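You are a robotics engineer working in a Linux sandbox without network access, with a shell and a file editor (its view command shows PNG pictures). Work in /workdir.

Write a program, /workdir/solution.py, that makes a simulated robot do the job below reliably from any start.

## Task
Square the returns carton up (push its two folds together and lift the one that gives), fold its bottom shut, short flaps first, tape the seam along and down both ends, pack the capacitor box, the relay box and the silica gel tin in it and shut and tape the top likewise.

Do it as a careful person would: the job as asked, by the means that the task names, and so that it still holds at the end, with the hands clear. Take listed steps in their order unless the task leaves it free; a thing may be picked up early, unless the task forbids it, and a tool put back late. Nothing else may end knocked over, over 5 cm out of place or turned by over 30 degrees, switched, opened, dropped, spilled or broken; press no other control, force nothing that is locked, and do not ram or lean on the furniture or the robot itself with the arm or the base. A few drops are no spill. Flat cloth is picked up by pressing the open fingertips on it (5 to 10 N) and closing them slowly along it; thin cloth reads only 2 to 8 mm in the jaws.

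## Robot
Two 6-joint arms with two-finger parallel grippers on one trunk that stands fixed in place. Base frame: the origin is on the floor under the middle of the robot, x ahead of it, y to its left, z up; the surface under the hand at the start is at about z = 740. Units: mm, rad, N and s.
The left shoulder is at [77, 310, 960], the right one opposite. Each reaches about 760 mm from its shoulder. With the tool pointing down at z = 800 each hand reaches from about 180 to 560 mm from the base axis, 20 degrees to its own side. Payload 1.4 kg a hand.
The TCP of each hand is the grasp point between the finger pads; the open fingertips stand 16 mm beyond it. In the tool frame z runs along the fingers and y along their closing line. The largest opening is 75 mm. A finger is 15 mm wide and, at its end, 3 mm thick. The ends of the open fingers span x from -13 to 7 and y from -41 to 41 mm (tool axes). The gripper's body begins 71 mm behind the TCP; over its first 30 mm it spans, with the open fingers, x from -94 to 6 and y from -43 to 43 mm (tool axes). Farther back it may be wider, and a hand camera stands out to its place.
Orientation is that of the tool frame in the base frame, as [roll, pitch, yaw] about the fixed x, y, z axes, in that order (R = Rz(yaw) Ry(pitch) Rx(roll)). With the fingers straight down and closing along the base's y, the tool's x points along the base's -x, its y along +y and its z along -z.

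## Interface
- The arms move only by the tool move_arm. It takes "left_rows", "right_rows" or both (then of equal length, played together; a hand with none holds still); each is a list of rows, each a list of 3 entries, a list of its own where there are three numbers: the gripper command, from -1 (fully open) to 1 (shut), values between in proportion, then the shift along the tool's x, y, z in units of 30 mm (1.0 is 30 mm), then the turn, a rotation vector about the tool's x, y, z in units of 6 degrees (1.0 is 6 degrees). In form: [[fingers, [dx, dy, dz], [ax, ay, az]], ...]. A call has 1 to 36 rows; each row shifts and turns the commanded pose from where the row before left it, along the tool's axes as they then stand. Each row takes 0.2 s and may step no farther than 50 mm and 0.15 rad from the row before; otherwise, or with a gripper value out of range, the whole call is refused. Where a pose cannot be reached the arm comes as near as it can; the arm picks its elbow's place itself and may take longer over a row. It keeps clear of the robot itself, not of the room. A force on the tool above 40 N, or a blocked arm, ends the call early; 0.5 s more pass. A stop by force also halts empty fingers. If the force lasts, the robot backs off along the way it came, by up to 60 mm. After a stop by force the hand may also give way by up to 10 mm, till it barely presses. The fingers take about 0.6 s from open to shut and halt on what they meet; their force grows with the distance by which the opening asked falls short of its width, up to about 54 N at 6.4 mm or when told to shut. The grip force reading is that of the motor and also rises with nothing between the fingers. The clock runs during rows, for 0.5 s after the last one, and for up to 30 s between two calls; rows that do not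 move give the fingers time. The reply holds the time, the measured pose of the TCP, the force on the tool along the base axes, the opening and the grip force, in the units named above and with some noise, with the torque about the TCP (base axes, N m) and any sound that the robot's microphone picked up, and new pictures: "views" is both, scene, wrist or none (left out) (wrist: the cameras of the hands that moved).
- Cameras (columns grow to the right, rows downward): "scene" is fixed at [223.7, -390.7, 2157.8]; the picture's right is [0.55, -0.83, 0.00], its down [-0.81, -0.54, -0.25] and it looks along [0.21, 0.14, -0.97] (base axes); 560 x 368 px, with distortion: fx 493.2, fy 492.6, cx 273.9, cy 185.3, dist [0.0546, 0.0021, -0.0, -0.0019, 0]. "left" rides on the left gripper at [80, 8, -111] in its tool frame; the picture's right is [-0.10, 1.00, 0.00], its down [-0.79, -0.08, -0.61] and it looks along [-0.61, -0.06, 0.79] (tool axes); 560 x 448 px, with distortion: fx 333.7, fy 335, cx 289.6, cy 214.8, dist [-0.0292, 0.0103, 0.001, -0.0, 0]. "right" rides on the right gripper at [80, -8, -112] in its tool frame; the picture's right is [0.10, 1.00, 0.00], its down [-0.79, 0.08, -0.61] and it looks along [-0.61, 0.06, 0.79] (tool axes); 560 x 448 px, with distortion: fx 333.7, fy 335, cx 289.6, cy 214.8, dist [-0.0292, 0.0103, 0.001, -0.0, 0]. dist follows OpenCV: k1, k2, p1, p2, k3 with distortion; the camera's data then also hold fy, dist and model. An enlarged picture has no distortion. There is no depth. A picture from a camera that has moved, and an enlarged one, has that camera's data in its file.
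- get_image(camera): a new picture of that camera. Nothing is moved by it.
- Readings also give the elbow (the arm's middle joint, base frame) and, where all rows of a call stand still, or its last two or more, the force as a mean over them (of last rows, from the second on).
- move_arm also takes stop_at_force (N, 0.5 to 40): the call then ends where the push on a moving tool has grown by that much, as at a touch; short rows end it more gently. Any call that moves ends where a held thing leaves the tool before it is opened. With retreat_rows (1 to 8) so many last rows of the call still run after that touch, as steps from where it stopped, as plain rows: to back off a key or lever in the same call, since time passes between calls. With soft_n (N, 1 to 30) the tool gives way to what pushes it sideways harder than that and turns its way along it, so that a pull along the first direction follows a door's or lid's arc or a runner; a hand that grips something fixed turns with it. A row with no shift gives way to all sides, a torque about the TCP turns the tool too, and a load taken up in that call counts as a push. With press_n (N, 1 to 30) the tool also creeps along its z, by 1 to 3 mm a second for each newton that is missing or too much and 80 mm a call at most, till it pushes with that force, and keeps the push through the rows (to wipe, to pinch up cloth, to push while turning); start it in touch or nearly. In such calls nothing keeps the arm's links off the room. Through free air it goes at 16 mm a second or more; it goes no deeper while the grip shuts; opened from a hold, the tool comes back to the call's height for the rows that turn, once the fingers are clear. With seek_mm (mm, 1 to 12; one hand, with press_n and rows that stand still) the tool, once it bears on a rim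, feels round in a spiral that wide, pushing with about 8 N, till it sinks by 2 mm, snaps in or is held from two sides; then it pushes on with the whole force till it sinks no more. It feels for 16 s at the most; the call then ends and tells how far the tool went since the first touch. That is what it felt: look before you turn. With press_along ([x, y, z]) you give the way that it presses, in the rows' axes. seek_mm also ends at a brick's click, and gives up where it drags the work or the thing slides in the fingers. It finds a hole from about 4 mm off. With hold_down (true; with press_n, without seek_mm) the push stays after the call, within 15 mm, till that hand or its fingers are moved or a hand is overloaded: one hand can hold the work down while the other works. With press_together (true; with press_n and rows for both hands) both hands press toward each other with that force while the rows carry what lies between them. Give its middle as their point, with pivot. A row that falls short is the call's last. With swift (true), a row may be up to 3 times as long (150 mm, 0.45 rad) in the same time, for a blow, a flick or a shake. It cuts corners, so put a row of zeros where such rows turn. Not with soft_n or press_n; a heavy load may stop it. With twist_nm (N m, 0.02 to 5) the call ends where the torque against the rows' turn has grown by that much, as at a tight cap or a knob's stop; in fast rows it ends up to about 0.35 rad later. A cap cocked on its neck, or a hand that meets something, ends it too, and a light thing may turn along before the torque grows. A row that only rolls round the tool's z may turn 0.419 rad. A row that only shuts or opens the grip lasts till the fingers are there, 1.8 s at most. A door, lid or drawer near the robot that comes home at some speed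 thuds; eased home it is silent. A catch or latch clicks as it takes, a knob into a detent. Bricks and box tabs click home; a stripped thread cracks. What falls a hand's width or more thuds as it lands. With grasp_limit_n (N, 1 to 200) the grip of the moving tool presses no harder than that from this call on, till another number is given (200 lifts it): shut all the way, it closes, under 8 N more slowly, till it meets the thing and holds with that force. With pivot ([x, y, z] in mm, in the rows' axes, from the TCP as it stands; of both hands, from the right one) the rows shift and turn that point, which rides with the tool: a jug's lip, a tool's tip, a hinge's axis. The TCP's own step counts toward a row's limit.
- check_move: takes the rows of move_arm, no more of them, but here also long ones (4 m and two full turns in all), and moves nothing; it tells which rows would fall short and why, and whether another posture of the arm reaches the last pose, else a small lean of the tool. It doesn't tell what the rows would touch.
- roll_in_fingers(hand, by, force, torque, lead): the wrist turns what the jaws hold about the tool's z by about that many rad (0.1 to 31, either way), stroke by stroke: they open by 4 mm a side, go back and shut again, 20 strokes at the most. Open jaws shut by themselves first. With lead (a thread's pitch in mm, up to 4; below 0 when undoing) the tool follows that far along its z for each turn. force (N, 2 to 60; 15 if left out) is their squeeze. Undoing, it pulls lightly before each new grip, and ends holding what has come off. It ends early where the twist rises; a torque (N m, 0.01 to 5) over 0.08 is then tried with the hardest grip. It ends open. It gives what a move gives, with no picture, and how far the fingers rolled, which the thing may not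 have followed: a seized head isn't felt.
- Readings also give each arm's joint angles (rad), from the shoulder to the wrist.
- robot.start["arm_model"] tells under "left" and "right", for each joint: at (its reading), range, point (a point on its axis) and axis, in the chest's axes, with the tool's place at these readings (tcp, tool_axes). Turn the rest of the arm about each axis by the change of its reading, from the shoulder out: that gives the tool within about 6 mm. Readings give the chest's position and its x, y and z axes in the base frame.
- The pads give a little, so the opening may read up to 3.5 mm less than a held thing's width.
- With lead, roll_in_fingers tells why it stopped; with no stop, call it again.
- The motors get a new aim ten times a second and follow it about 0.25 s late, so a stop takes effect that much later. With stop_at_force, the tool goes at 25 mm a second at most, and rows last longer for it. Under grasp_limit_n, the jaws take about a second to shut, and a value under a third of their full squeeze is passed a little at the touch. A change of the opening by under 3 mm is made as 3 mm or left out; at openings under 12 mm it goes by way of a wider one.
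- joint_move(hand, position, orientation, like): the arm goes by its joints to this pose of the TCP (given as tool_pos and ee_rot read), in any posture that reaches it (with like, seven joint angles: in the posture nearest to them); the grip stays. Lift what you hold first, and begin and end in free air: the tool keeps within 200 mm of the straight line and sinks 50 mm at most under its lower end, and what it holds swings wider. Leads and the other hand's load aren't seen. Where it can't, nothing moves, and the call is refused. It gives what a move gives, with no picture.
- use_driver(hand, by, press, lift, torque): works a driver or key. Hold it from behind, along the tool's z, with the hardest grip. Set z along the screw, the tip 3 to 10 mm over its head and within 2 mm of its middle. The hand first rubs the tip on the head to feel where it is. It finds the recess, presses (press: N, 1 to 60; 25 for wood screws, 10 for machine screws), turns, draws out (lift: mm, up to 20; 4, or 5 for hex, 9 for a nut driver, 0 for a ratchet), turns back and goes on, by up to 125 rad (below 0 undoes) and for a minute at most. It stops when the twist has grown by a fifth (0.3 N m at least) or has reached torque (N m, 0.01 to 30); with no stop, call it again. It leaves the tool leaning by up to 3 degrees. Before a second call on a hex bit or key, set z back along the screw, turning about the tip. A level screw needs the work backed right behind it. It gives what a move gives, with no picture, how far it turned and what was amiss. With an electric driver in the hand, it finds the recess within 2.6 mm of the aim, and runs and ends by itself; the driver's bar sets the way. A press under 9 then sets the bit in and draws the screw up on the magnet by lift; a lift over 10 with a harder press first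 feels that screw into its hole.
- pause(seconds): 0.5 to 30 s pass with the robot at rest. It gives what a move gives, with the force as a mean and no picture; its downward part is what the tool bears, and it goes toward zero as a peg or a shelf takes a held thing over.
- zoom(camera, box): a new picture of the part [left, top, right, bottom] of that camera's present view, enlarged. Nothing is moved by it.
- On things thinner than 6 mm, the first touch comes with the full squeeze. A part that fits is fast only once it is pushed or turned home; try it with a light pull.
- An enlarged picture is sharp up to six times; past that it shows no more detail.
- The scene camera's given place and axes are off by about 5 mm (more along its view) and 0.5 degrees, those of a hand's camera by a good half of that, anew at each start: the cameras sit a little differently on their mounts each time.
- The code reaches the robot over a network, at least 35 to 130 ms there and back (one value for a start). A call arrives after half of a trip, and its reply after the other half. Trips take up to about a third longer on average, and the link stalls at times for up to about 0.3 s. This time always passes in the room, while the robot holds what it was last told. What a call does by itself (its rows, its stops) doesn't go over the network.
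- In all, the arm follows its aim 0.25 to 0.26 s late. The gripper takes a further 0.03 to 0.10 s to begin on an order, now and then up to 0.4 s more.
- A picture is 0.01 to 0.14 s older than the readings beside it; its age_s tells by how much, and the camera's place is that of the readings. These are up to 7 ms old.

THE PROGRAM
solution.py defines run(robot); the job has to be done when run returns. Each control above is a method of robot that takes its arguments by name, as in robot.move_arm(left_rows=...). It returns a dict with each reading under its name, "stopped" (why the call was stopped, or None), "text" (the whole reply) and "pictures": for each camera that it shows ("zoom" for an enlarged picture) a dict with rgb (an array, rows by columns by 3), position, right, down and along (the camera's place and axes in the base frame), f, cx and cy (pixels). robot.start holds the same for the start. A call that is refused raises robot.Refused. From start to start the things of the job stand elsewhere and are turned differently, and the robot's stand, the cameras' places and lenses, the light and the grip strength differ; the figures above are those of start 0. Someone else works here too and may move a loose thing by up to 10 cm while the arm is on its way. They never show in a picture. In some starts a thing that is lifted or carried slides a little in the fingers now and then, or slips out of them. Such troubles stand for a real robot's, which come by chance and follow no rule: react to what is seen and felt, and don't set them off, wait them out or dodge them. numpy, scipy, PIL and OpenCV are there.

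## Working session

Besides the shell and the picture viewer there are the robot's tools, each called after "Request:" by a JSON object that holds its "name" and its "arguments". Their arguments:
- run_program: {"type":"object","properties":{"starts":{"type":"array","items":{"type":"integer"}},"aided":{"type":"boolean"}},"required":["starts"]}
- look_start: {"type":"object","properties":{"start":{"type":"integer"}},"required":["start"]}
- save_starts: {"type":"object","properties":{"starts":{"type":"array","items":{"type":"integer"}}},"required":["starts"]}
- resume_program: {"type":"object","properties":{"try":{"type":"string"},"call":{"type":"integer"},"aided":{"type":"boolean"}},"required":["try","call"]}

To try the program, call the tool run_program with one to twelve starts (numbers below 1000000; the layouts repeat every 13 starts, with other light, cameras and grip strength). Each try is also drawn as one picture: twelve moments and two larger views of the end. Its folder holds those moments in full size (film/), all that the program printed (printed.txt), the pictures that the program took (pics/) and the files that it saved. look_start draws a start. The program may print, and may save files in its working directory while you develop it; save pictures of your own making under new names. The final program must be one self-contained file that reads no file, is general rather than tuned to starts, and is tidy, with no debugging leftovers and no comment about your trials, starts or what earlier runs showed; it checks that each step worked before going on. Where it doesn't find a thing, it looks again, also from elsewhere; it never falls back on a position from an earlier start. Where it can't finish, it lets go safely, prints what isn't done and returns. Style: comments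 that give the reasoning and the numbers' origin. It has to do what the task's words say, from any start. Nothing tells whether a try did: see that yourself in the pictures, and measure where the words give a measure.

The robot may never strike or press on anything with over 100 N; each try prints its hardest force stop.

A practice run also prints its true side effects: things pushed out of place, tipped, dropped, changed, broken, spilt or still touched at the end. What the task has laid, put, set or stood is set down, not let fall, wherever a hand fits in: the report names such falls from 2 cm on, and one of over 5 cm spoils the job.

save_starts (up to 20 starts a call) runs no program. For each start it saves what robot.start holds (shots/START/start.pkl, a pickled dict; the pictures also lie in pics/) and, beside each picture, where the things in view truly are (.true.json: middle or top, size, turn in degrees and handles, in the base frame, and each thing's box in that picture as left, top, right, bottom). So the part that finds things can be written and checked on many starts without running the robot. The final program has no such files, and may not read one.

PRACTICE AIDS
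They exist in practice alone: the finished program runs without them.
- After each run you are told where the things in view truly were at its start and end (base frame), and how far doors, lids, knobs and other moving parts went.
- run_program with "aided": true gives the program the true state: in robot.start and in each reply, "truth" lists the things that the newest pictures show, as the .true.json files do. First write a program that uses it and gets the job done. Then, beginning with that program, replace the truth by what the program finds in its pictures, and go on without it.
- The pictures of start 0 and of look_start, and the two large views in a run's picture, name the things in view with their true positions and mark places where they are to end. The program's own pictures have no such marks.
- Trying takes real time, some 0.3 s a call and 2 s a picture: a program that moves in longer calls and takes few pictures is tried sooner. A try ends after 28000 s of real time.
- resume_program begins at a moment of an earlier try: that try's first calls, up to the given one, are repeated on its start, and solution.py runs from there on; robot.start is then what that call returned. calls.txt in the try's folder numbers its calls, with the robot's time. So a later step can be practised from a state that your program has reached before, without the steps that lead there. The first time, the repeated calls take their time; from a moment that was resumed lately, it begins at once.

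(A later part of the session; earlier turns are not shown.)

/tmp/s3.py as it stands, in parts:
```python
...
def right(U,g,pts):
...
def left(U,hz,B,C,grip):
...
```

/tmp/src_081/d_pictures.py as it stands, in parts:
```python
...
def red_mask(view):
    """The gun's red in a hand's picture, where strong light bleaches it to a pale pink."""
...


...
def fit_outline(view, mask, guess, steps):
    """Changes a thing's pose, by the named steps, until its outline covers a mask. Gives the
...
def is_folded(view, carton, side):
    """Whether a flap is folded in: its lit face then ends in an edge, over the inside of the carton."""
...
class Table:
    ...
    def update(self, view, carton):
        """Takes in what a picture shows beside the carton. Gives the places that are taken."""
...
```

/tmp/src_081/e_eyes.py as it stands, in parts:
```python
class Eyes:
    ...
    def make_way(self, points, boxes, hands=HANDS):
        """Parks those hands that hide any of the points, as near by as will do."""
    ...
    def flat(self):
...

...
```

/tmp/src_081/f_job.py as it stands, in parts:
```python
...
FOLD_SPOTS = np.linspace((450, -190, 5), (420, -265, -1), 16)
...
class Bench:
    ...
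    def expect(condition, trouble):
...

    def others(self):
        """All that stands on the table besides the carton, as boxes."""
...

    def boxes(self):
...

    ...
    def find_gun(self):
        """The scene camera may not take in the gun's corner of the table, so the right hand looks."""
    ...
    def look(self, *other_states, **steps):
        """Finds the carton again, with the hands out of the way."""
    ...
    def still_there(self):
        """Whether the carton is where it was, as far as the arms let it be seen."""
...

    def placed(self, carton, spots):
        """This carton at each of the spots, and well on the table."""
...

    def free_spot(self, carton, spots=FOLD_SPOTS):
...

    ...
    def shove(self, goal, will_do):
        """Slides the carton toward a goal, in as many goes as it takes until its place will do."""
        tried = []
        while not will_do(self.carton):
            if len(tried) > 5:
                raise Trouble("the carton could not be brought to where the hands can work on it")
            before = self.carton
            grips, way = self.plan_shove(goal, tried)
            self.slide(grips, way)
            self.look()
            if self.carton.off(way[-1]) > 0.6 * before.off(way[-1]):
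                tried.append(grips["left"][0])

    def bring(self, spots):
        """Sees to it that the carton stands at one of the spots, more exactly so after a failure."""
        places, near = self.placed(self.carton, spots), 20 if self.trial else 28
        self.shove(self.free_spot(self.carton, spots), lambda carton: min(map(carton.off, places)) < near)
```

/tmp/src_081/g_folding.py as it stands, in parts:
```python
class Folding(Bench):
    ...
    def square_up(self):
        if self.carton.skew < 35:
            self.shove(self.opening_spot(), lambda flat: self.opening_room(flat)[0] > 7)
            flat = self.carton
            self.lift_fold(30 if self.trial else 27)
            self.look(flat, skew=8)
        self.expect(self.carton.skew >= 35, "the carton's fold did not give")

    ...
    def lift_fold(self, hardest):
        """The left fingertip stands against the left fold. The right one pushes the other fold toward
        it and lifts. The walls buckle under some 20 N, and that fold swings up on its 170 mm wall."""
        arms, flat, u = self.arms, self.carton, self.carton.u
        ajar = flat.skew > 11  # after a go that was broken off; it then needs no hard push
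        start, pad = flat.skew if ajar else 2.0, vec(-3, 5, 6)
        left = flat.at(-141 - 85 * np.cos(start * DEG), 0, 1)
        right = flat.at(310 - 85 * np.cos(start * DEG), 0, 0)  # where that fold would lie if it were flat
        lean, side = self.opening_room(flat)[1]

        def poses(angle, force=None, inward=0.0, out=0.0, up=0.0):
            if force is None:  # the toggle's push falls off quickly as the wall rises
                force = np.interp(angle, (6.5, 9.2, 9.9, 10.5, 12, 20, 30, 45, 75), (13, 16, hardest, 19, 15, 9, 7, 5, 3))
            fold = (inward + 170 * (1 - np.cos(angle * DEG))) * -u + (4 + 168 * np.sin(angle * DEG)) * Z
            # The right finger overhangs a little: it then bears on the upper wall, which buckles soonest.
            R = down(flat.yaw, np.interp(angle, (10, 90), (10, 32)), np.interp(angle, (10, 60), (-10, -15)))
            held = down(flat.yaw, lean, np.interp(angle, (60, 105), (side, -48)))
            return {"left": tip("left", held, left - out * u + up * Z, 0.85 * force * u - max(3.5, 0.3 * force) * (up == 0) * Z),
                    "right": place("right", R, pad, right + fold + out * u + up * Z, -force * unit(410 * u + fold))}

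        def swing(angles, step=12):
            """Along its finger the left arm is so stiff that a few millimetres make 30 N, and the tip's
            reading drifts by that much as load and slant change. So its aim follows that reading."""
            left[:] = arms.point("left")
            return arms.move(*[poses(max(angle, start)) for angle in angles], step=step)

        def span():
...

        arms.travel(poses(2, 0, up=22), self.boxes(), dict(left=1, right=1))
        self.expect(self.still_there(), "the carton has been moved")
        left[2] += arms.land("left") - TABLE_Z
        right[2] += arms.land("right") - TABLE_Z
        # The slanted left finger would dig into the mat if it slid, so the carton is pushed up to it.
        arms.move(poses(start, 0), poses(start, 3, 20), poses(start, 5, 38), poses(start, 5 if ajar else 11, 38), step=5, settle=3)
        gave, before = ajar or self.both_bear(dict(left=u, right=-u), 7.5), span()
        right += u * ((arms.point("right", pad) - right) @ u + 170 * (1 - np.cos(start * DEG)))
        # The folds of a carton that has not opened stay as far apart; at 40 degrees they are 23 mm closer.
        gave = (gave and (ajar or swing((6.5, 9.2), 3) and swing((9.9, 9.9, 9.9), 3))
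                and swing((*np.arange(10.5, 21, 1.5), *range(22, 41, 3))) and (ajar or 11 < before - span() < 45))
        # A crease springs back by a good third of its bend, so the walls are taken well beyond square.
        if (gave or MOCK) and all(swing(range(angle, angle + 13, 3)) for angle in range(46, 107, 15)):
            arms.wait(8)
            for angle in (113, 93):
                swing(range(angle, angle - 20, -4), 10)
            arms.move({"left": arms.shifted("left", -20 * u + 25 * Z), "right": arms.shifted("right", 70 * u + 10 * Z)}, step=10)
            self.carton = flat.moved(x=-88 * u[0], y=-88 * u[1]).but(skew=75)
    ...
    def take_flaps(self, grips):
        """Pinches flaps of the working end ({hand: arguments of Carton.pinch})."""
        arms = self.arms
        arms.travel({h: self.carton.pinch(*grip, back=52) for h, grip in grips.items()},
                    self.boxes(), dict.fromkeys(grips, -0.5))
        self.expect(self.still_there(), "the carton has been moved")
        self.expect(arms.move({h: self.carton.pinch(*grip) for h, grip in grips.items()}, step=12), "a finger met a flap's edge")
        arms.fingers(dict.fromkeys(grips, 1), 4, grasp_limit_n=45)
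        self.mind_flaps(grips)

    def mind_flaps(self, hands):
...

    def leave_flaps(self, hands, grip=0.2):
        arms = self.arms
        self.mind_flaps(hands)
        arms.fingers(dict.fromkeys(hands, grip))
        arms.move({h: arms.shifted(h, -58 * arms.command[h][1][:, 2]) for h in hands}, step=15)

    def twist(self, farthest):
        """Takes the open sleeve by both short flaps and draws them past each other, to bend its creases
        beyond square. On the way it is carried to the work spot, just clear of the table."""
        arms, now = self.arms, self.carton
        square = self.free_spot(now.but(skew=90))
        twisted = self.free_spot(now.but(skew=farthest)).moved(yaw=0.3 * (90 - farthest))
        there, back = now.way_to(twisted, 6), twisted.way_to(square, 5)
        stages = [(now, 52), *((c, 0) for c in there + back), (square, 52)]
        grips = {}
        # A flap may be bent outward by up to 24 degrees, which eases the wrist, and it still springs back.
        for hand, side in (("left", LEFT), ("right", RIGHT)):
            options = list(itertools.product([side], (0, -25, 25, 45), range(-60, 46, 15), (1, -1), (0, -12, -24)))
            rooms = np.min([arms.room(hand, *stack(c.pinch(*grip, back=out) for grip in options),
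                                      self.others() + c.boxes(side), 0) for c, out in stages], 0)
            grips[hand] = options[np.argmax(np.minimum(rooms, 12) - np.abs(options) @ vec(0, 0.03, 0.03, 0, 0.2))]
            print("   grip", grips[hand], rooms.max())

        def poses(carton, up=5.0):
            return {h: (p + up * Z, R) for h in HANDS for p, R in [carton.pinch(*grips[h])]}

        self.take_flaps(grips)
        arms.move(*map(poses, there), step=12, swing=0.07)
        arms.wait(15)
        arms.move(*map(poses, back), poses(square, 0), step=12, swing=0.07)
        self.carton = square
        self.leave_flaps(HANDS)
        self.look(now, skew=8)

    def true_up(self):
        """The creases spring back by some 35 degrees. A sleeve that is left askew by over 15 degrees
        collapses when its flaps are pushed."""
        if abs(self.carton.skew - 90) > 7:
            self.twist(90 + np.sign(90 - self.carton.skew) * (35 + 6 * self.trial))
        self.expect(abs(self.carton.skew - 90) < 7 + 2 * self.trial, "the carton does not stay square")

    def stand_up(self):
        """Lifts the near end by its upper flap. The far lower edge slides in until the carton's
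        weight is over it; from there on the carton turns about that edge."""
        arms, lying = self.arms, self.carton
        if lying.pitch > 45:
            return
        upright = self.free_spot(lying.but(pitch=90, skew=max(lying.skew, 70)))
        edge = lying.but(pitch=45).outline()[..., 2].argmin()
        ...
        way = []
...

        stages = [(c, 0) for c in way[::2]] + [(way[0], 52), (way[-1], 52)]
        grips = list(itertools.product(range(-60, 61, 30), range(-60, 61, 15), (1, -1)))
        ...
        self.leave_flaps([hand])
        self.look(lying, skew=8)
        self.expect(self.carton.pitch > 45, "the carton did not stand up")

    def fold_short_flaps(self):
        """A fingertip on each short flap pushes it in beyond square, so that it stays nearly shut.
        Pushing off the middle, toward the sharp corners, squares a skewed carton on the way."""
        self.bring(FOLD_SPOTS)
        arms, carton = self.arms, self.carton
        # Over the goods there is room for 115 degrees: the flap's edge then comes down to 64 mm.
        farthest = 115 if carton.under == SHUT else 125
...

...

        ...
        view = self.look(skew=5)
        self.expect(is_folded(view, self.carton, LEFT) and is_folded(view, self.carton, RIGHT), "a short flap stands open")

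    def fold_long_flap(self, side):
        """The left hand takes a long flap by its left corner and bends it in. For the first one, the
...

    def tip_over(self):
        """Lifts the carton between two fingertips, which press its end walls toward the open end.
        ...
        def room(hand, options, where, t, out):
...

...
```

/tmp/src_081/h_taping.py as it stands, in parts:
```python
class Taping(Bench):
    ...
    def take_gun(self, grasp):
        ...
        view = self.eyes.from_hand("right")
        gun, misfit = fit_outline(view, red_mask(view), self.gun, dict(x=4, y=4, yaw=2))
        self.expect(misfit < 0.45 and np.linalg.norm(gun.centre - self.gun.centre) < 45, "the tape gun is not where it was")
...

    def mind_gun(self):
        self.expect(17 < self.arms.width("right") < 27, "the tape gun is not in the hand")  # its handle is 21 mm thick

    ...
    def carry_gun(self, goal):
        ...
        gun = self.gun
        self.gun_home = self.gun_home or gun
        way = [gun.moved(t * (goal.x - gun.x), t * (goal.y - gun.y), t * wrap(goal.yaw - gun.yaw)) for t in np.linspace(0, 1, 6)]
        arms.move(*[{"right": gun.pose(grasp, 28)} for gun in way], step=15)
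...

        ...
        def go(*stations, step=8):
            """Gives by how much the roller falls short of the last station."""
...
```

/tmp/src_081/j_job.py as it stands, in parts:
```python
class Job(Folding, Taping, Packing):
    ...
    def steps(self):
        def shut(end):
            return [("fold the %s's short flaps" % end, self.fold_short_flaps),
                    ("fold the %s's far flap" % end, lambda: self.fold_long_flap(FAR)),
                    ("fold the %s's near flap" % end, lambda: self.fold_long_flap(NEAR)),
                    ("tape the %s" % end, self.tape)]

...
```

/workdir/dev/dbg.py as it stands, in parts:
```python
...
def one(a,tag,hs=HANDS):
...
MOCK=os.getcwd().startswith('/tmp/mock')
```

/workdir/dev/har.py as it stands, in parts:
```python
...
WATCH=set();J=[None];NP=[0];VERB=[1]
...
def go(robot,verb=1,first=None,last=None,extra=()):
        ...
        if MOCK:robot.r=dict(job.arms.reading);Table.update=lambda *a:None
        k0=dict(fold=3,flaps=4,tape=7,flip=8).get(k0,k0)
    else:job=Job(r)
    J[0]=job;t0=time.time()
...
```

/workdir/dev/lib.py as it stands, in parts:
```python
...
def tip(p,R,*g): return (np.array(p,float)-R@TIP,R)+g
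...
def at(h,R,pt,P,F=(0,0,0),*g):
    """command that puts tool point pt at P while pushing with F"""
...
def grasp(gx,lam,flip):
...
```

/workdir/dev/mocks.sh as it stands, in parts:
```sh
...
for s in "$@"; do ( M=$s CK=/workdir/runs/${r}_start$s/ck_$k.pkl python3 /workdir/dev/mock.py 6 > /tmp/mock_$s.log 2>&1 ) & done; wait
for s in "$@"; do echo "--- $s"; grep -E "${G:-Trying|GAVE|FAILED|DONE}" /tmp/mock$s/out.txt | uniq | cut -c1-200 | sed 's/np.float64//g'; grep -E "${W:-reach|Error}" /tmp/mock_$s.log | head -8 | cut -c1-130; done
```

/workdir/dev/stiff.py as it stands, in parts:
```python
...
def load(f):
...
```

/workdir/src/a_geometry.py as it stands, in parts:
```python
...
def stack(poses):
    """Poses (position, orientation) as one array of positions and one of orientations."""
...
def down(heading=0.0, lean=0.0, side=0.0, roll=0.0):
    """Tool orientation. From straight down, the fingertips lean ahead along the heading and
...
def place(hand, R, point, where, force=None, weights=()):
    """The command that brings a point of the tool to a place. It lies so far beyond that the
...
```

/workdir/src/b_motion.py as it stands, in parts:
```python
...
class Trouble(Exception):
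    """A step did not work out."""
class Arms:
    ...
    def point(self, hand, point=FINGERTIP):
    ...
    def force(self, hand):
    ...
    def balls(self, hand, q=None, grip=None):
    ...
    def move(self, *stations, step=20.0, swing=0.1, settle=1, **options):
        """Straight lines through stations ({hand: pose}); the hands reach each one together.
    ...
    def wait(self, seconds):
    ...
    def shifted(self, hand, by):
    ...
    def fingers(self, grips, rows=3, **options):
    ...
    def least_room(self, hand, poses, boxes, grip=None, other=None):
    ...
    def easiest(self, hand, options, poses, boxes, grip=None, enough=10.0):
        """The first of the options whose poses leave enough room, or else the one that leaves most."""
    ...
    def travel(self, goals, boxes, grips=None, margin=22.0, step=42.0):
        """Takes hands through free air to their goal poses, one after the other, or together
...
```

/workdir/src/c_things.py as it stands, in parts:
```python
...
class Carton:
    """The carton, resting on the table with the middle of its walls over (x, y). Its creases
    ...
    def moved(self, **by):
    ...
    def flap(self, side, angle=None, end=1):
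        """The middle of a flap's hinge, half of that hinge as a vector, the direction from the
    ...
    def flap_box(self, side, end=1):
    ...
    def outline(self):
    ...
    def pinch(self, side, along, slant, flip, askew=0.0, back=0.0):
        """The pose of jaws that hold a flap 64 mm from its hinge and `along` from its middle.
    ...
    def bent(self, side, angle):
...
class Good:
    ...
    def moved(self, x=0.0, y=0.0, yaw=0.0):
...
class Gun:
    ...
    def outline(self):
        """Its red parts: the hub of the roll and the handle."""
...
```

```bash
cd /workdir; cat > /tmp/e3.py <<'EOF'
import sys; sys.path.insert(0,'dev'); from sub import *
f='h_taping.py'
cut(f,'''        gun, misfit = fit_outline(view''','''    def mind_gun''','''        # The camera looks along the gun at a slant, so that its height has to be fitted too.
        gun, misfit = fit_outline(view, red_mask(view), self.gun, dict(x=4, y=4, yaw=2, up=3))
        self.expect(misfit < 0.45 and np.linalg.norm(gun.centre - self.gun.centre) < 45, "the tape gun is not where it was")
        self.gun = gun = gun.moved(up=np.clip(gun.centre[2] - TABLE_Z - 31, -2, 8))
        self.gun_home = self.gun_home or gun
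        arms.move({"right": gun.pose(grasp, 50)}, step=15)
        self.expect(arms.move({"right": gun.pose(grasp, 10)}, step=5, stop_at_force=14) or MOCK, "a finger came down on the tape gun")
        arms.move({"right": gun.pose(grasp)}, step=5)
        arms.fingers({"right": 1}, 4, grasp_limit_n=200)
        self.held["right"], arms.load["right"] = (gun, grasp), grasp.balls()
        arms.move({"right": gun.pose(grasp, 28)}, step=8)
        self.mind_gun()

''')
sub(f,'''        self.gun_home = self.gun_home or gun
        way =''','''        way =''')

f='g_folding.py'
sub(f,'self.lift_fold(30 if self.trial else 27)','self.lift_fold(min(24 + 2 * self.trial, 29))')
sub(f,'start, pad = flat.skew if ajar else 2.0, vec(-3, 5, 6)','start, pad, push = flat.skew if ajar else 2.0, vec(-3, 5, 6), hardest')
sub(f,'''                force = np.interp(angle, (6.5, 9.2, 9.9, 10.5, 12, 20, 30, 45, 75), (13, 16, hardest, 19, 15, 9, 7, 5, 3))
''','''                force = np.interp(angle, (6.5, 9.2, 9.9, 10.5, 12, 15, 20, 30, 45, 75), (13, 16, *push * vec(1, 0.85, 0.7, 0.55, 0.4), 8, 5.5, 3))
''')
sub(f,'''            left[:] = arms.point("left")
            return arms.move(*[poses(max(angle, start)) for angle in angles], step=step)
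''','''            finger = arms.pose("left")[1][:, 2]
            left[:] += finger * (finger @ (arms.point("left") - left))
            return arms.move(*[poses(max(angle, start)) for angle in angles], step=step)

        def buckle():
            """How soft the arms are depends on their posture, so the push is raised until it reads right."""
            nonlocal push
            for _ in range(4):
                if not swing((9.9, 9.9), 3):
                    return False
                short = hardest - u @ (arms.force("right") - arms.force("left")) / 2
                if short < 1 or push > 37 or before - span() > 25:
                    break
                push += min(1.2 * short, 5)
            return True
''')
sub(f,'''        right += u * ((arms.point("right", pad) - right) @ u + 170 * (1 - np.cos(start * DEG)))
''','''        left[:] = arms.point("left")
        right += u * ((arms.point("right", pad) - right) @ u + 170 * (1 - np.cos(start * DEG)))
''')
sub(f,'swing((6.5, 9.2), 3) and swing((9.9, 9.9, 9.9), 3))','swing((6.5, 9.2), 3) and buckle())')
sub(f,'self.carton.pinch(*grip, back=52) for h, grip','self.carton.pinch(*grip, back=60) for h, grip')
cut(f,'    def leave_flaps(','    def twist(','''    def leave_flaps(self, carton, grips):
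        self.mind_flaps(grips)
        self.arms.fingers(dict.fromkeys(grips, 0.2))
        self.arms.move({h: carton.pinch(*grip, back=65) for h, grip in grips.items()}, step=15)

    def pinch_rooms(self, hand, grips, stages):
        """The room for each of some grips on one flap, the least over stages (carton, back)."""
        side = grips[0][0]
        return np.min([self.arms.room(hand, *stack(c.pinch(*grip, back=back) for grip in grips), self.others() + c.boxes(side),
                                      0, pinched=[c.flap_box(side)]) for c, back in stages], 0)

''')
sub(f,'stages = [(now, 52), *((c, 0) for c in there + back), (square, 52)]','stages = [(now, 60), *((c, 0) for c in there + back), (square, 65)]')
sub(f,'''            rooms = np.min([arms.room(hand, *stack(c.pinch(*grip, back=out) for grip in options),
                                      self.others() + c.boxes(side), 0) for c, out in stages], 0)
''','''            rooms = self.pinch_rooms(hand, options, stages)
            if rooms.max() < 2:
                self.bring(FOLD_SPOTS)
                raise Trouble("the short flaps were out of reach")
''')
sub(f,'''        arms.wait(15)
        arms.move(*map(poses, back)''','''        arms.wait(1 if farthest == 90 else 15)
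        arms.move(*map(poses, back)''')
sub(f,'self.leave_flaps(HANDS)','self.leave_flaps(square, grips)')
cut(f,'    def true_up(','    def stand_up','''    def true_up(self):
        """The creases spring back by some 35 degrees. A sleeve that is left askew by over 15 degrees
        collapses when its flaps are pushed. A shove would shear it, so it is also shifted by its flaps."""
        askew = 90 - self.carton.skew
        if abs(askew) > 7 + 2 * self.trial:
            self.twist(90 + np.sign(askew) * (36 + 4 * self.trial) + askew / 4)
        elif not self.stands_at(self.carton, FOLD_SPOTS):
            self.twist(90)
        self.expect(abs(self.carton.skew - 90) < 7 + 2 * self.trial, "the carton does not stay square")

''')
cut(f,'''        stages = [(c, 0) for c in way[::2]]''','''        self.look(lying, skew=8)''','''        stages = [(c, 0) for c in way[::2]] + [(way[0], 60), (way[-1], 65)]
        grips = list(itertools.product([FAR], range(-60, 61, 30), range(-60, 61, 15), (1, -1)))
        rooms = np.array([self.pinch_rooms(hand, grips, stages) for hand in HANDS])
        # Held in the middle and straight on, the carton is least inclined to twist.
        hand, grip = np.unravel_index(np.argmax(np.minimum(rooms, 22) - np.abs(grips) @ vec(0, 0.1, 0.12, 0)), rooms.shape)
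        print("   grip", HANDS[hand], grips[grip], rooms[hand, grip], upright.middle)
        hand, grip = HANDS[hand], grips[grip]
        self.eyes.make_way(np.array([c.outline() for c in way]), self.boxes(), [OTHER[hand]])
        self.take_flaps({hand: (*grip, -15)})
        # Carried a little high, the lower edge slides without catching on the mat.
        poses = [c.pinch(*grip) for c in (*way[1:], way[-1])]
        arms.move(*[{hand: (p + up * Z, R)} for (p, R), up in zip(poses, (3, 8, 12, 12, 12, 12, 10, 6, 0))], step=15)
        self.carton = upright
        self.leave_flaps(way[-1], {hand: grip})
''')
sub(f,'''    def fold_short_flaps(self):''','''    def fingertip_on(self, hand, carton, side, along, stages):
        """Chooses how the flat side of a fingertip pushes a long flap, 60 mm from its hinge, and gives
        the poses for that: by the flap's angle, the tip's distance outside it, and its lift and force."""
        def pose(stance, angle, off=3.0, up=0.0, force=0.0):
            heading, lean, tilt = stance
            hinge, _, out, normal = carton.flap(side, angle)
            return tip(hand, down(carton.yaw - SIDE[hand] * (90 + heading), lean, tilt),
                       hinge + 60 * out - off * normal + along * carton.u + up * Z, force * normal if force else None)

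        options = vec(*itertools.product(range(-45, 46, 15), range(15, 61, 9), range(-35, 21, 9)))
        other_half = box(carton.at(SIDE[hand] * 275 + along, 0, 300), (400, 600, 600), carton.frame)
        rooms = np.min([self.arms.room(hand, *pose(options.T, *stage), self.others() + carton.boxes(side) + [other_half], 1,
                                       pinched=[carton.bent(side, stage[0]).flap_box(side)]) for stage in stages], 0)
        best = np.argmax(np.minimum(rooms, 15) - np.abs(options - vec(0, 33, -8)) @ vec(0.08, 0.04, 0.1))
        print("   grip", hand, side, options[best], rooms[best])
        return functools.partial(pose, options[best])

    def flare(self):
        """A long flap that leans in by a few degrees blocks the short ones. Pushed apart by 28 degrees
        each, they come to rest leaning out by 7."""
        arms, stages = self.arms, ((0, -42, 55), (0, -42), (-10, -3), (-28, -3, 0, -2))
        tips = {h: self.fingertip_on(h, self.carton, side, 0, [stage[:3] for stage in stages]) for h, side in zip(HANDS, (NEAR, FAR))}
        above, *pushing = [{h: tips[h](*stage) for h in HANDS} for stage in stages]
        arms.travel(above, self.boxes(), dict(left=1, right=1))
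        self.expect(self.still_there(), "the carton has been moved")
        self.expect(arms.move(*pushing, step=8, settle=8), "a finger met a flap's edge")
        arms.move(*pushing[1::-1], above, step=14)
        self.carton = self.carton.bent(NEAR, -7).bent(FAR, -7)
        self.look(skew=3)

    def fold_short_flaps(self):''')
sub(f,'''        self.bring(FOLD_SPOTS)
        arms, carton = self.arms, self.carton
        # Over the goods''','''        if self.carton.flaps[FAR] == 0:
            self.place_for_folding()
            self.flare()
        self.place_for_folding()
        arms, carton = self.arms, self.carton
        # Over the goods''')
sub(f,'''    def fingertip_on(''','''    def place_for_folding(self):
        if self.carton.under == OPEN and not any(self.carton.flaps[1::2]):
            self.true_up()
        else:
            self.bring(FOLD_SPOTS)

    def fingertip_on(''')
sub(f,'''        self.expect(is_folded(view, self.carton, LEFT) and is_folded(view, self.carton, RIGHT), "a short flap stands open")
''','''        for side in (LEFT, RIGHT):
            self.carton = self.carton.bent(side, 75 * is_folded(view, self.carton, side))
        self.expect(all(self.carton.flaps[1::2]), "a short flap stands open")
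''')
cut(f,'    def fold_long_flap(','    def tip_over','''    def bend_far_flap(self, grip):
        """The left hand takes the far flap by its corner and bends it in, as far as the lower jaw has
        room. The right one holds the short flaps down meanwhile, or their edges would block it."""
        arms, carton = self.arms, self.carton

        def bend(*angles):
            way = [{"left": carton.bent(FAR, max(angle, carton.flaps[FAR])).pinch(*grip)} for angle in angles]
            self.expect(arms.move(*way, step=12), "the far flap is blocked")

        def back_of_fingers(heading, height):
            # Leaning by 39 degrees, the fingers' sloping backs lie level across both flaps.
            R = down(carton.yaw + heading, 39, 0, 180)
            return place("right", R, vec(-53, 0, -25), carton.at(0, -38, carton.top() - 6 + height))

        self.take_flaps({"left": grip})
        swept = [carton.bent(FAR, angle).flap_box(FAR) for angle in (0, 16, 32, 48)]
        heading = arms.easiest("right", range(92, 50, -6), lambda o: [back_of_fingers(o, up) for up in (48, -12)],
                               self.others() + swept, 1, 15)
        arms.travel({"right": back_of_fingers(heading, 48)}, self.boxes(), {"right": 1})
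        arms.move({"right": back_of_fingers(heading, -12)}, step=7)
        bend(*range(0, 49, 8))
        arms.move({"right": back_of_fingers(heading, 45)}, step=10)
        bend(55, 62)
        self.carton = carton.bent(LEFT, 85).bent(RIGHT, 85).bent(FAR, 27)  # as they rest once let go

    def press_flap(self, hand, side, held):
        """A fingertip pushes a long flap in along its arc and stays, pressing it flat."""
        arms, start = self.arms, held.flaps[side] - 8
        pose = self.fingertip_on(hand, held, side, -45 * SIDE[hand], ((start, 28, 12), (start,), (60,), (90,), (90, 3, 75)))
        arms.travel({hand: pose(start, 28, 12)}, self.others() + held.boxes(), {hand: 1})
        free = arms.move(*[{hand: pose(angle, force=2)} for angle in np.linspace(start, 84, 9)], {hand: pose(90, force=8)}, step=7, settle=2)
        self.expect(free and (MOCK or arms.point(hand)[2] < held.at(0, 0, held.top() + 18)[2]), "a long flap is blocked")
        self.carton = self.carton.bent(side, 52)

    def fold_long_flaps(self):
        """The light carton would slide away from a push on one flap, so one hand always holds it:
        first by the far flap, then by pressing on the near one."""
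        self.bring(FOLD_SPOTS)
        arms, grip = self.arms, (FAR, 103, -74, -1)
        if self.carton.flaps[NEAR] > 0:
            self.press_flap("right", NEAR, self.carton)
        else:
            self.bend_far_flap(grip)
            self.press_flap("right", NEAR, self.carton.bent(FAR, 62))
            self.leave_flaps(self.carton.bent(FAR, 62), {"left": grip})
        self.press_flap("left", FAR, self.carton.bent(NEAR, 90))
        arms.wait(12)
        arms.move({h: arms.shifted(h, 82 * Z) for h in HANDS}, step=10)
        self.carton = self.carton.bent(LEFT, 88).bent(RIGHT, 88)
        self.look(skew=3)

''')
f='f_job.py'
cut(f,'    def bring(self',None,'''    def stands_at(self, carton, spots):
        """Whether the carton is at one of the spots, more exactly so after a failure."""
        return min(map(carton.off, self.placed(carton, spots))) < (20 if self.trial else 28)

    def bring(self, spots):
        self.shove(self.free_spot(self.carton, spots), lambda carton: self.stands_at(carton, spots))
''')
f='j_job.py'
sub(f,'''                    ("fold the %s's far flap" % end, lambda: self.fold_long_flap(FAR)),
                    ("fold the %s's near flap" % end, lambda: self.fold_long_flap(NEAR)),
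''','''                    ("fold the %s's long flaps" % end, self.fold_long_flaps),
''')
sub(f,'''        else:
            self.look()
        self.find_gun()''','''        elif carton.skew > 35 and SHUT not in (carton.flaps, carton.under):
            self.look(skew=5)
        else:
            self.look()
        self.find_gun()''')
sub('/workdir/dev/har.py',"        k0=dict(fold=3,flaps=4,tape=7,flip=8).get(k0,k0)\n","        if '/081_' in f and k0>5:k0-=1\n")
EOF
python3 /tmp/e3.py; cat > solution.py <<'EOF'
import sys; sys.path.insert(0,'/workdir/dev')
from har import *
def run(robot):
    WATCH.update(['lift_fold','swing','twist','flare','fold_short_flaps','bend','press_flap','fold_long_flaps','tape','tip_over','put_good','take_good']);go(robot)
EOF
time G='Trying|GAVE|FAILED|DONE|grip|Error' dev/mocks.sh 081 1 65 66 67 68 | cut -c1-150
```

```text
--- 65
   grip left (2, 30, -60, -1) 6.595311251524549 [ 450. -190.  876.]
   grip (3, 0, -45, -1, -24) 16.27345628724865
   grip (1, 0, 30, 1, 0) 32.22141664782552
   grip left 0 [-45.  60.  10.] 17.10760301981321
   grip right 2 [  0.  33. -26.] 19.17835473556108
   grip {'left': array([ 0., 10., 40.]), 'right': array([ 0., 20., 30.])} {'left': array([90., 20., 30.]), 'right': array([90., 10., 30.])} [8, 10]
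   grip right 0 [ 0. 24. -8.] 15.939610903218915
   grip left 2 [-30.  60.   1.] 13.608023152647721
   grip {'left': array([ 20.,  38.,  90., -15.]), 'right': array([ 0., 38., 30., 30.])} [(12.0), (13.0)]
   grip (0, 25, 0) [ 9.7 28.9 37.1 12.6  0.   0. ]
   grip 15 (180, 20, 20) [450.  20. 786.] 0 (0, 20, 0)
   grip (0, 25, -12) [41.5 45.4 21.7 12.4  0.1  0.1]
   grip 24 (0, 10, 0) [450.  20. 780.] 0 (0, 10, 0)
   grip (180, 30, 12) [19.5 29.2 26.1 18.4  0.5  0.4]
   grip left 0 [ 0. 42. 19.] 13.771640148760916
   grip right 2 [  0.  33. -17.] 23.850908162098463
   grip {'left': array([ 0., 10., 30.]), 'right': array([ 0., 10., 30.])} {'left': array([60., 20., 30.]), 'right': array([60., 10., 30.])} [13, 15]
   grip right 0 [ 0. 33. -8.] 26.78380390501472
   grip left 2 [-15.  60.  -8.] 13.428211746346044
DONE
--- 66
   grip right (2, 30, -15, 1) 6.445519482290926 [ 450. -190.  876.]
   grip (3, 0, -45, -1, -24) 16.27345628724865
   grip (1, 0, 30, 1, 0) 32.22141664782552
   grip left 0 [-45.  60.  10.] 17.10760301981321
   grip right 2 [  0.  33. -26.] 19.17835473556108
   grip {'left': array([ 0., 10., 40.]), 'right': array([ 0., 20., 30.])} {'left': array([90., 20., 30.]), 'right': array([90., 10., 30.])} [8, 10]
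   grip right 0 [ 0. 24. -8.] 15.939610903218915
   grip left 2 [-30.  60.   1.] 13.608023152647721
   grip {'left': array([ 20.,  38.,  90., -15.]), 'right': array([ 0., 38., 30., 30.])} [(12.0), (13.0)]
   grip (0, 25, 0) [ 9.7 28.9 37.1 12.6  0.   0. ]
   grip 24 (0, 10, 0) [420.  20. 786.] 0 (0, 10, 0)
   grip (0, 25, -12) [41.5 45.4 21.7 12.4  0.1  0.1]
   grip 24 (0, 0, 0) [420.  50. 780.] 30 (0, 0, 0)
   grip (180, 30, 12) [19.5 29.2 26.1 18.4  0.5  0.4]
   grip left 0 [ 0. 42. 19.] 13.771640148760916
   grip right 2 [  0.  33. -17.] 23.850908162098463
   grip {'left': array([ 0., 10., 30.]), 'right': array([ 0., 10., 30.])} {'left': array([60., 20., 30.]), 'right': array([60., 10., 30.])} [13, 15]
   grip right 0 [ 0. 33. -8.] 26.78380390501472
   grip left 2 [-15.  60.  -8.] 13.428211746346044
DONE
WARN reach right 0.01 [ 70.3  -7.1 174.6 -34.6 -68.4 -53.2]   after    grip right (2, 30
WARN reach right 0.01 [ 67.3  -3.9 174.7 -42.7 -66.1 -58.3]   after    grip right (2, 30
--- 67
   grip left (2, 30, -60, -1) 6.595311251524549 [ 450. -190.  876.]
   grip (3, 0, -45, -1, -24) 16.27345628724865
   grip (1, 0, 30, 1, 0) 32.22141664782552
   grip left 0 [-45.  60.  10.] 17.10760301981321
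   grip right 2 [  0.  33. -26.] 19.17835473556108
   grip {'left': array([ 0., 10., 40.]), 'right': array([ 0., 20., 30.])} {'left': array([90., 20., 30.]), 'right': array([90., 10., 30.])} [8, 10]
   grip right 0 [ 0. 24. -8.] 15.939610903218915
   grip left 2 [-30.  60.   1.] 13.608023152647721
   grip {'left': array([  0.,  50.,  90., -15.]), 'right': array([ 0., 38., 30., 30.])} [(17.0), (13.0)]
   grip (0, 25, 0) [ 9.7 28.9 37.1 12.6  0.   0. ]
   grip 21 (0, 0, 0) [390.  50. 786.] 0 (0, 0, 0)
   grip (0, 25, -12) [41.5 45.4 21.7 12.4  0.1  0.1]
   grip 20 (0, 20, 0) [390.  20. 780.] 0 (0, 20, 0)
   grip (180, 30, 12) [19.5 29.2 26.1 18.4  0.5  0.4]
   grip 23 (0, 20, 0) [480.  20. 791.] 0 (0, 20, 0)
   grip left 0 [ 0. 42. 19.] 13.771640148760916
   grip right 2 [  0.  33. -17.] 23.850908162098463
   grip {'left': array([ 0., 10., 30.]), 'right': array([ 0., 10., 30.])} {'left': array([60., 20., 30.]), 'right': array([60., 10., 30.])} [13, 15]
   grip right 0 [ 0. 33. -8.] 26.78380390501472
   grip left 2 [-15.  60.  -8.] 13.428211746346044
DONE
--- 68
   grip right (2, 30, -15, 1) 6.445519482290926 [ 450. -190.  876.]
   grip (3, 0, -45, -1, -24) 16.27345628724865
   grip (1, 0, 30, 1, 0) 32.22141664782552
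   grip left 0 [-45.  60.  10.] 17.10760301981321
   grip right 2 [  0.  33. -26.] 19.17835473556108
   grip {'left': array([ 0., 10., 40.]), 'right': array([ 0., 20., 30.])} {'left': array([90., 20., 30.]), 'right': array([90., 10., 30.])} [8, 10]
   grip right 0 [ 0. 24. -8.] 15.939610903218915
   grip left 2 [-30.  60.   1.] 13.608023152647721
   grip {'left': array([  0.,  50.,  90., -15.]), 'right': array([ 0., 38., 30., 30.])} [(17.0), (13.0)]
   grip (0, 25, 0) [ 9.7 28.9 37.1 12.6  0.   0. ]
   grip 9 (0, 30, 0) [330. -10. 786.] 0 (0, 30, 0)
   grip (0, 25, -12) [41.5 45.4 21.7 12.4  0.1  0.1]
   grip 20 (0, 20, 0) [480.  20. 780.] 0 (0, 20, 0)
   grip (180, 30, 12) [19.5 29.2 26.1 18.4  0.5  0.4]
   grip left 0 [ 0. 42. 19.] 13.771640148760916
   grip right 2 [  0.  33. -17.] 23.850908162098463
   grip {'left': array([ 0., 10., 30.]), 'right': array([ 0., 10., 30.])} {'left': array([60., 20., 30.]), 'right': array([60., 10., 30.])} [13, 15]
   grip right 0 [ 0. 33. -8.] 26.78380390501472
   grip left 2 [-15.  60.  -8.] 13.428211746346044
DONE
real	2m30.823s
user	4m46.942s
sys	0m3.451s
```

```bash
cd /workdir; cat > /tmp/t5.py <<'EOF'
import sys,os,re;sys.path.insert(0,'/workdir/dev')
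from dbg import *
job=pickle.load(open('/workdir/runs/081_start65/ck_1.pkl','rb'))[0];arms=job.arms
job.goods={};job.gun=None
def best(hand,carton,side,along,stages,sgn):
    def pose(stance, angle, off=3.0, up=0.0):
        heading, lean, tilt = stance
        hinge, _, out, normal = carton.flap(side, angle)
        return tip(hand, down(carton.yaw - SIDE[hand] * (90 + heading), lean, tilt), hinge + 60 * out - (off+sgn*10) * normal + along * carton.u + up * Z)
    options = vec(*itertools.product(range(-45, 46, 15), range(15, 71, 9), range(-35, 21, 9)))
    other_half = box(carton.at(SIDE[hand] * 275 + along, 0, 300), (400, 600, 600), carton.frame)
    rooms = np.min([arms.room(hand, *pose(options.T, *st), carton.bent(side,st[0]).boxes() + [other_half], 1) for st in stages], 0)
    b=np.argmax(np.minimum(rooms, 12) - np.abs(options - vec(0, 33, -8)) @ vec(0.08, 0.04, 0.1))
    return options[b],rooms[b].round(1)
for under in (OPEN,SHUT):
  for spot in ((450,-190,5),(470,-205,5),(420,-265,-1)):
    c=Carton(*spot,under=under);print(spot,under[0])
    for al in (0,-30,-55,-75):
        st=((0,-42,55),(0,-42),(-10,-3),(-28,-3))
        c2=c.but(flaps=(90,88,27,88));st2=((19,28,12),(19,),(60,),(90,),(90,3,75))
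        print('  ',al,'flare',best('left',c,NEAR,al,st,-1),best('right',c,FAR,al,st,-1),'far',best('left',c2,FAR,al-30,st2,1))
    c2=c.but(flaps=(-7,88,62,88));print('   near',best('right',c2,NEAR,45,((-15,28,12),(-15,),(30,),(60,),(90,),(90,3,75)),1))
EOF
export OMP_NUM_THREADS=1; python3 /tmp/t5.py | sed 's/array//g;s/np.float64//g'; cat /tmp/t2.py | head -40
```

```text
(450, -190, 5) 0
   0 flare (([ 0., 60., -8.]), (2.1)) (([  0.,  33., -17.]), (11.1)) far (([ 0., 69.,  1.]), (-3.7))
   -30 flare (([  0.,  60., -17.]), (5.8)) (([  0.,  33., -17.]), (11.8)) far (([ 0., 60., 10.]), (-1.5))
   -55 flare (([ 0., 51., -8.]), (2.0)) (([  0.,  33., -17.]), (11.7)) far (([ 0., 69., -8.]), (1.7))
   -75 flare (([ 0., 51., -8.]), (3.1)) (([-15.,  42.,  -8.]), (13.6)) far (([ 0., 69.,  1.]), (13.6))
   near (([  0.,  33., -35.]), (11.9))
(470, -205, 5) 0
   0 flare (([  0.,  69., -26.]), (3.2)) (([  0.,  33., -26.]), (19.5)) far (([-15.,  69.,  -8.]), (-7.0))
   -30 flare (([ 0., 60., -8.]), (2.1)) (([  0.,  33., -26.]), (17.5)) far (([-15.,  69., -26.]), (-3.7))
   -55 flare (([ 0., 60., -8.]), (1.2)) (([  0.,  33., -26.]), (19.5)) far (([ 0., 69., 10.]), (-0.1))
   -75 flare (([ 0., 51.,  1.]), (0.1)) (([  0.,  33., -26.]), (19.5)) far (([-15.,  69.,  -8.]), (14.5))
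   near (([  0.,  33., -35.]), (11.9))
(420, -265, -1) 0
   0 flare (([  0.,  69., -17.]), (0.3)) (([  0.,  33., -17.]), (15.2)) far (([-45.,  69.,  19.]), (-3.1))
   -30 flare (([15., 69.,  1.]), (0.5)) (([  0.,  33., -17.]), (15.2)) far (([-30.,  60.,   1.]), (-4.6))
   -55 flare (([ 0., 60., -8.]), (1.2)) (([  0.,  33., -17.]), (15.2)) far (([ 0., 69., 10.]), (-0.1))
   -75 flare (([ 0., 51.,  1.]), (-1.2)) (([  0.,  33., -17.]), (15.2)) far (([-15.,  69.,   1.]), (13.8))
   near (([-15.,  33., -26.]), (12.9))
(450, -190, 5) 90
   0 flare (([  0.,  60., -26.]), (9.0)) (([  0.,  33., -17.]), (15.2)) far (([ 0., 69., -8.]), (0.5))
   -30 flare (([15., 60., -8.]), (11.2)) (([  0.,  33., -17.]), (15.2)) far (([ 0., 60.,  1.]), (2.1))
   -55 flare (([  0.,  51., -17.]), (8.6)) (([  0.,  33., -17.]), (15.2)) far (([  0.,  69., -17.]), (6.8))
   -75 flare (([ 0., 42., -8.]), (7.6)) (([  0.,  33., -17.]), (15.2)) far (([ 0., 69., -8.]), (18.8))
   near (([  0.,  33., -35.]), (11.9))
(470, -205, 5) 90
   0 flare (([  0.,  60., -17.]), (5.3)) (([  0.,  33., -17.]), (15.2)) far (([ 0., 69.,  1.]), (-3.7))
   -30 flare (([15., 60.,  1.]), (8.5)) (([  0.,  33., -17.]), (15.2)) far (([ 0., 69., -8.]), (-2.6))
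   -55 flare (([ 0., 51., -8.]), (4.4)) (([  0.,  33., -17.]), (15.2)) far (([ 0., 69., -8.]), (3.1))
   -75 flare (([-15.,  42., -17.]), (5.8)) (([  0.,  33., -17.]), (15.2)) far (([-15.,  60.,  -8.]), (12.6))
   near (([  0.,  33., -35.]), (11.9))
(420, -265, -1) 90
   0 flare (([ 0., 60., -8.]), (2.1)) (([ 0., 24., -8.]), (13.8)) far (([-15.,  69., -17.]), (-4.7))
   -30 flare (([  0.,  60., -17.]), (5.8)) (([ 0., 24., -8.]), (13.8)) far (([ 0., 69.,  1.]), (-3.3))
   -55 flare (([ 0., 51., -8.]), (3.6)) (([ 0., 24., -8.]), (13.8)) far (([ 0., 69.,  1.]), (2.0))
   -75 flare (([ 0., 51., -8.]), (3.1)) (([ 0., 24., -8.]), (13.8)) far (([-15.,  69.,  -8.]), (14.5))
   near (([-15.,  33., -26.]), (12.9))
import sys,os;sys.path.insert(0,'/workdir/dev')
from dbg import *
import __main__
job=pickle.load(open(f'/workdir/runs/081_start{sys.argv[1]}/ck_2.pkl','rb'))[0]
self=job;arms=job.arms;print(job.carton.state, job.table.near)
def plan(lying,bends=(-15,-5,7,19),alongs=range(-60,61,30)):
        upright = self.free_spot(lying.but(pitch=90, skew=max(lying.skew, 70)))
        edge = lying.but(pitch=45).outline()[..., 2].argmin()
        start, end = (c.outline().reshape(-1, 3)[edge] for c in (lying, upright))
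        way = []
        for pitch in (0, 12, 24, 36, 48, 58, 68, 78, 87):
            t = min(pitch / 58, 1)
            c = lying.moved(pitch=pitch, yaw=t * (upright.yaw - lying.yaw), skew=t * (upright.skew - lying.skew))
            x, y, _ = start + t * (end - start) - c.outline().reshape(-1, 3)[edge]
            way.append(c.moved(x=x, y=y).bent(FAR, np.interp(pitch, (0, 12, 75, 87), bends)))
        stages = [(c, 0) for c in way[::2]] + [(way[0], 52), (way[-1], 52)]
        grips = list(itertools.product(alongs, range(-60, 61, 15), (1, -1)))
        rooms = np.array([np.min([arms.room(hand, *stack(c.pinch(FAR, *grip, back=back) for grip in grips),
                                            self.others() + c.boxes(FAR), 0) for c, back in stages], 0) for hand in HANDS])
        return rooms,grips
for bends in ((-15,-5,7,19),(-15,-8,0,8),(-15,-8,-5,-5)):
  print(bends)
  for y in range(-400,-49,50):
    print(y,*['%4d/%3d'%tuple(plan(job.carton.but(x=x,y=y,yaw=8),bends)[0].max(1)) for x in range(360,521,30)])
```

```bash
cd /workdir; cat >> /tmp/t5.py <<'EOF'
print('=========')
for under in (OPEN,SHUT):
  for spot in ((450,-190,5),(470,-205,5),(435,-175,9),(420,-265,-1)):
    c=Carton(*spot,under=under,flaps=(-7,75,-7,75));print(spot,under[0])
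    c2=c.but(flaps=(27,88,90,88));st2=((19,28,12),(19,),(60,),(90,),(90,3,75))
    print('   L near',*[best('left',c2,NEAR,al,st2,1) for al in (-45,-65,-85)])
    c2=c.but(flaps=(62,88,-7,88));print('   R far',best('right',c2,FAR,45,((-15,28,12),(-15,),(30,),(60,),(90,),(90,3,75)),1),
      'pinch',[job.pinch_rooms('left',[(NEAR,-103,74,1)],[(c.bent(NEAR,a),b)]).round()[0] for a,b in ((-28,0),(-7,60),(0,0),(30,0),(62,0),(62,65))])
    for side,s in ((FAR,-1),(NEAR,1)):
        def bf(heading, height):
            return place("right", down(c.yaw + heading, 39, 0, 180), vec(-53, 0, -25), c.at(0, 38*s, c.top() - 6 + height))
        swept = [c.bent(side, angle).flap_box(side) for angle in (0, 16, 32, 48)]+[c.flap_box((side+2)%4)]
        print('   hold',side,[round(arms.least_room('right',[bf(h,up) for up in (48,-12)],swept,1)) for h in range(62,125,6)])
EOF
export OMP_NUM_THREADS=1; python3 /tmp/t5.py | sed 's/array//g;s/np.float64//g' | sed -n '/=====/,$p'
```

```text
=========
(450, -190, 5) 0
   L near (([-15.,  51.,   1.]), (13.5)) (([ 0., 42., 10.]), (12.2)) (([ 0., 42., 10.]), (12.9))
   R far (([  0.,  15., -26.]), (4.9)) pinch [(42.0), (77.0), (42.0), (42.0), (5.0), (22.0)]
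   hold 2 [-12, -16, -12, -7, -2, -4, -12, -19, -22, -27, -32]
   hold 0 [-12, 1, 1, -8, -15, -20, -19, -24, -27, -47, -57]
(470, -205, 5) 0
   L near (([-15.,  51.,   1.]), (12.4)) (([-15.,  51.,   1.]), (13.5)) (([-15.,  51.,   1.]), (13.5))
   R far (([  0.,  15., -26.]), (4.9)) pinch [(42.0), (77.0), (42.0), (42.0), (5.0), (24.0)]
   hold 2 [-7, -16, -12, -7, -2, -6, -14, -21, -23, -26, -22]
   hold 0 [-8, 2, -1, -10, -17, -21, -20, -28, -48, -53, -58]
(435, -175, 9) 0
   L near (([ 0., 42., 10.]), (12.9)) (([ 0., 42., 10.]), (12.9)) (([ 0., 33., 10.]), (12.6))
   R far (([  0.,  15., -26.]), (4.9)) pinch [(42.0), (70.0), (42.0), (42.0), (5.0), (28.0)]
   hold 2 [-8, -16, -12, -7, -2, -5, -14, -20, -23, -27, -32]
   hold 0 [-9, 2, 0, -9, -17, -21, -20, -25, -28, -37, -59]
(420, -265, -1) 0
   L near (([-15.,  60.,   1.]), (12.5)) (([-30.,  51.,  -8.]), (14.3)) (([-15.,  51.,   1.]), (13.5))
   R far (([  0.,  15., -17.]), (5.8)) pinch [(42.0), (80.0), (42.0), (42.0), (5.0), (26.0)]
   hold 2 [-12, -16, -12, -7, -2, -8, -16, -23, -26, -25, -30]
   hold 0 [-1, 2, -3, -12, -20, -24, -22, -26, -29, -23, -33]
(450, -190, 5) 90
   L near (([ 0., 42., 10.]), (12.9)) (([ 0., 33., 10.]), (16.1)) (([ 0., 33.,  1.]), (11.9))
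   R far (([  0.,  15., -17.]), (5.8)) pinch [(42.0), (66.0), (42.0), (42.0), (5.0), (22.0)]
   hold 2 [-12, -16, -12, -7, -2, -4, -12, -19, -22, -27, -32]
   hold 0 [-12, 1, 1, -8, -15, -20, -19, -24, -27, -25, -19]
(470, -205, 5) 90
   L near (([ 0., 42., 10.]), (12.9)) (([ 0., 42., 10.]), (12.9)) (([ 0., 33., 10.]), (12.7))
   R far (([  0.,  15., -17.]), (4.8)) pinch [(42.0), (77.0), (42.0), (42.0), (5.0), (24.0)]
   hold 2 [-7, -16, -12, -7, -2, -6, -14, -21, -23, -26, -31]
   hold 0 [-8, 2, -1, -10, -17, -21, -20, -25, -28, -21, -43]
(435, -175, 9) 90
   L near (([ 0., 33., 10.]), (16.1)) (([ 0., 33.,  1.]), (11.9)) (([ 0., 33.,  1.]), (11.9))
   R far (([  0.,  15., -17.]), (5.8)) pinch [(42.0), (53.0), (42.0), (42.0), (5.0), (28.0)]
   hold 2 [-8, -16, -12, -7, -2, -5, -14, -20, -23, -27, -32]
   hold 0 [-9, 2, 0, -9, -17, -21, -20, -25, -28, -25, -19]
(420, -265, -1) 90
   L near (([-15.,  51.,   1.]), (13.5)) (([ 0., 42., 10.]), (12.9)) (([ 0., 42., 10.]), (12.9))
   R far (([ 0., 15., -8.]), (4.9)) pinch [(42.0), (80.0), (42.0), (42.0), (5.0), (26.0)]
   hold 2 [-12, -16, -12, -7, -2, -8, -16, -23, -26, -25, -30]
   hold 0 [-1, 2, -3, -12, -20, -24, -22, -26, -29, -26, -19]
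```

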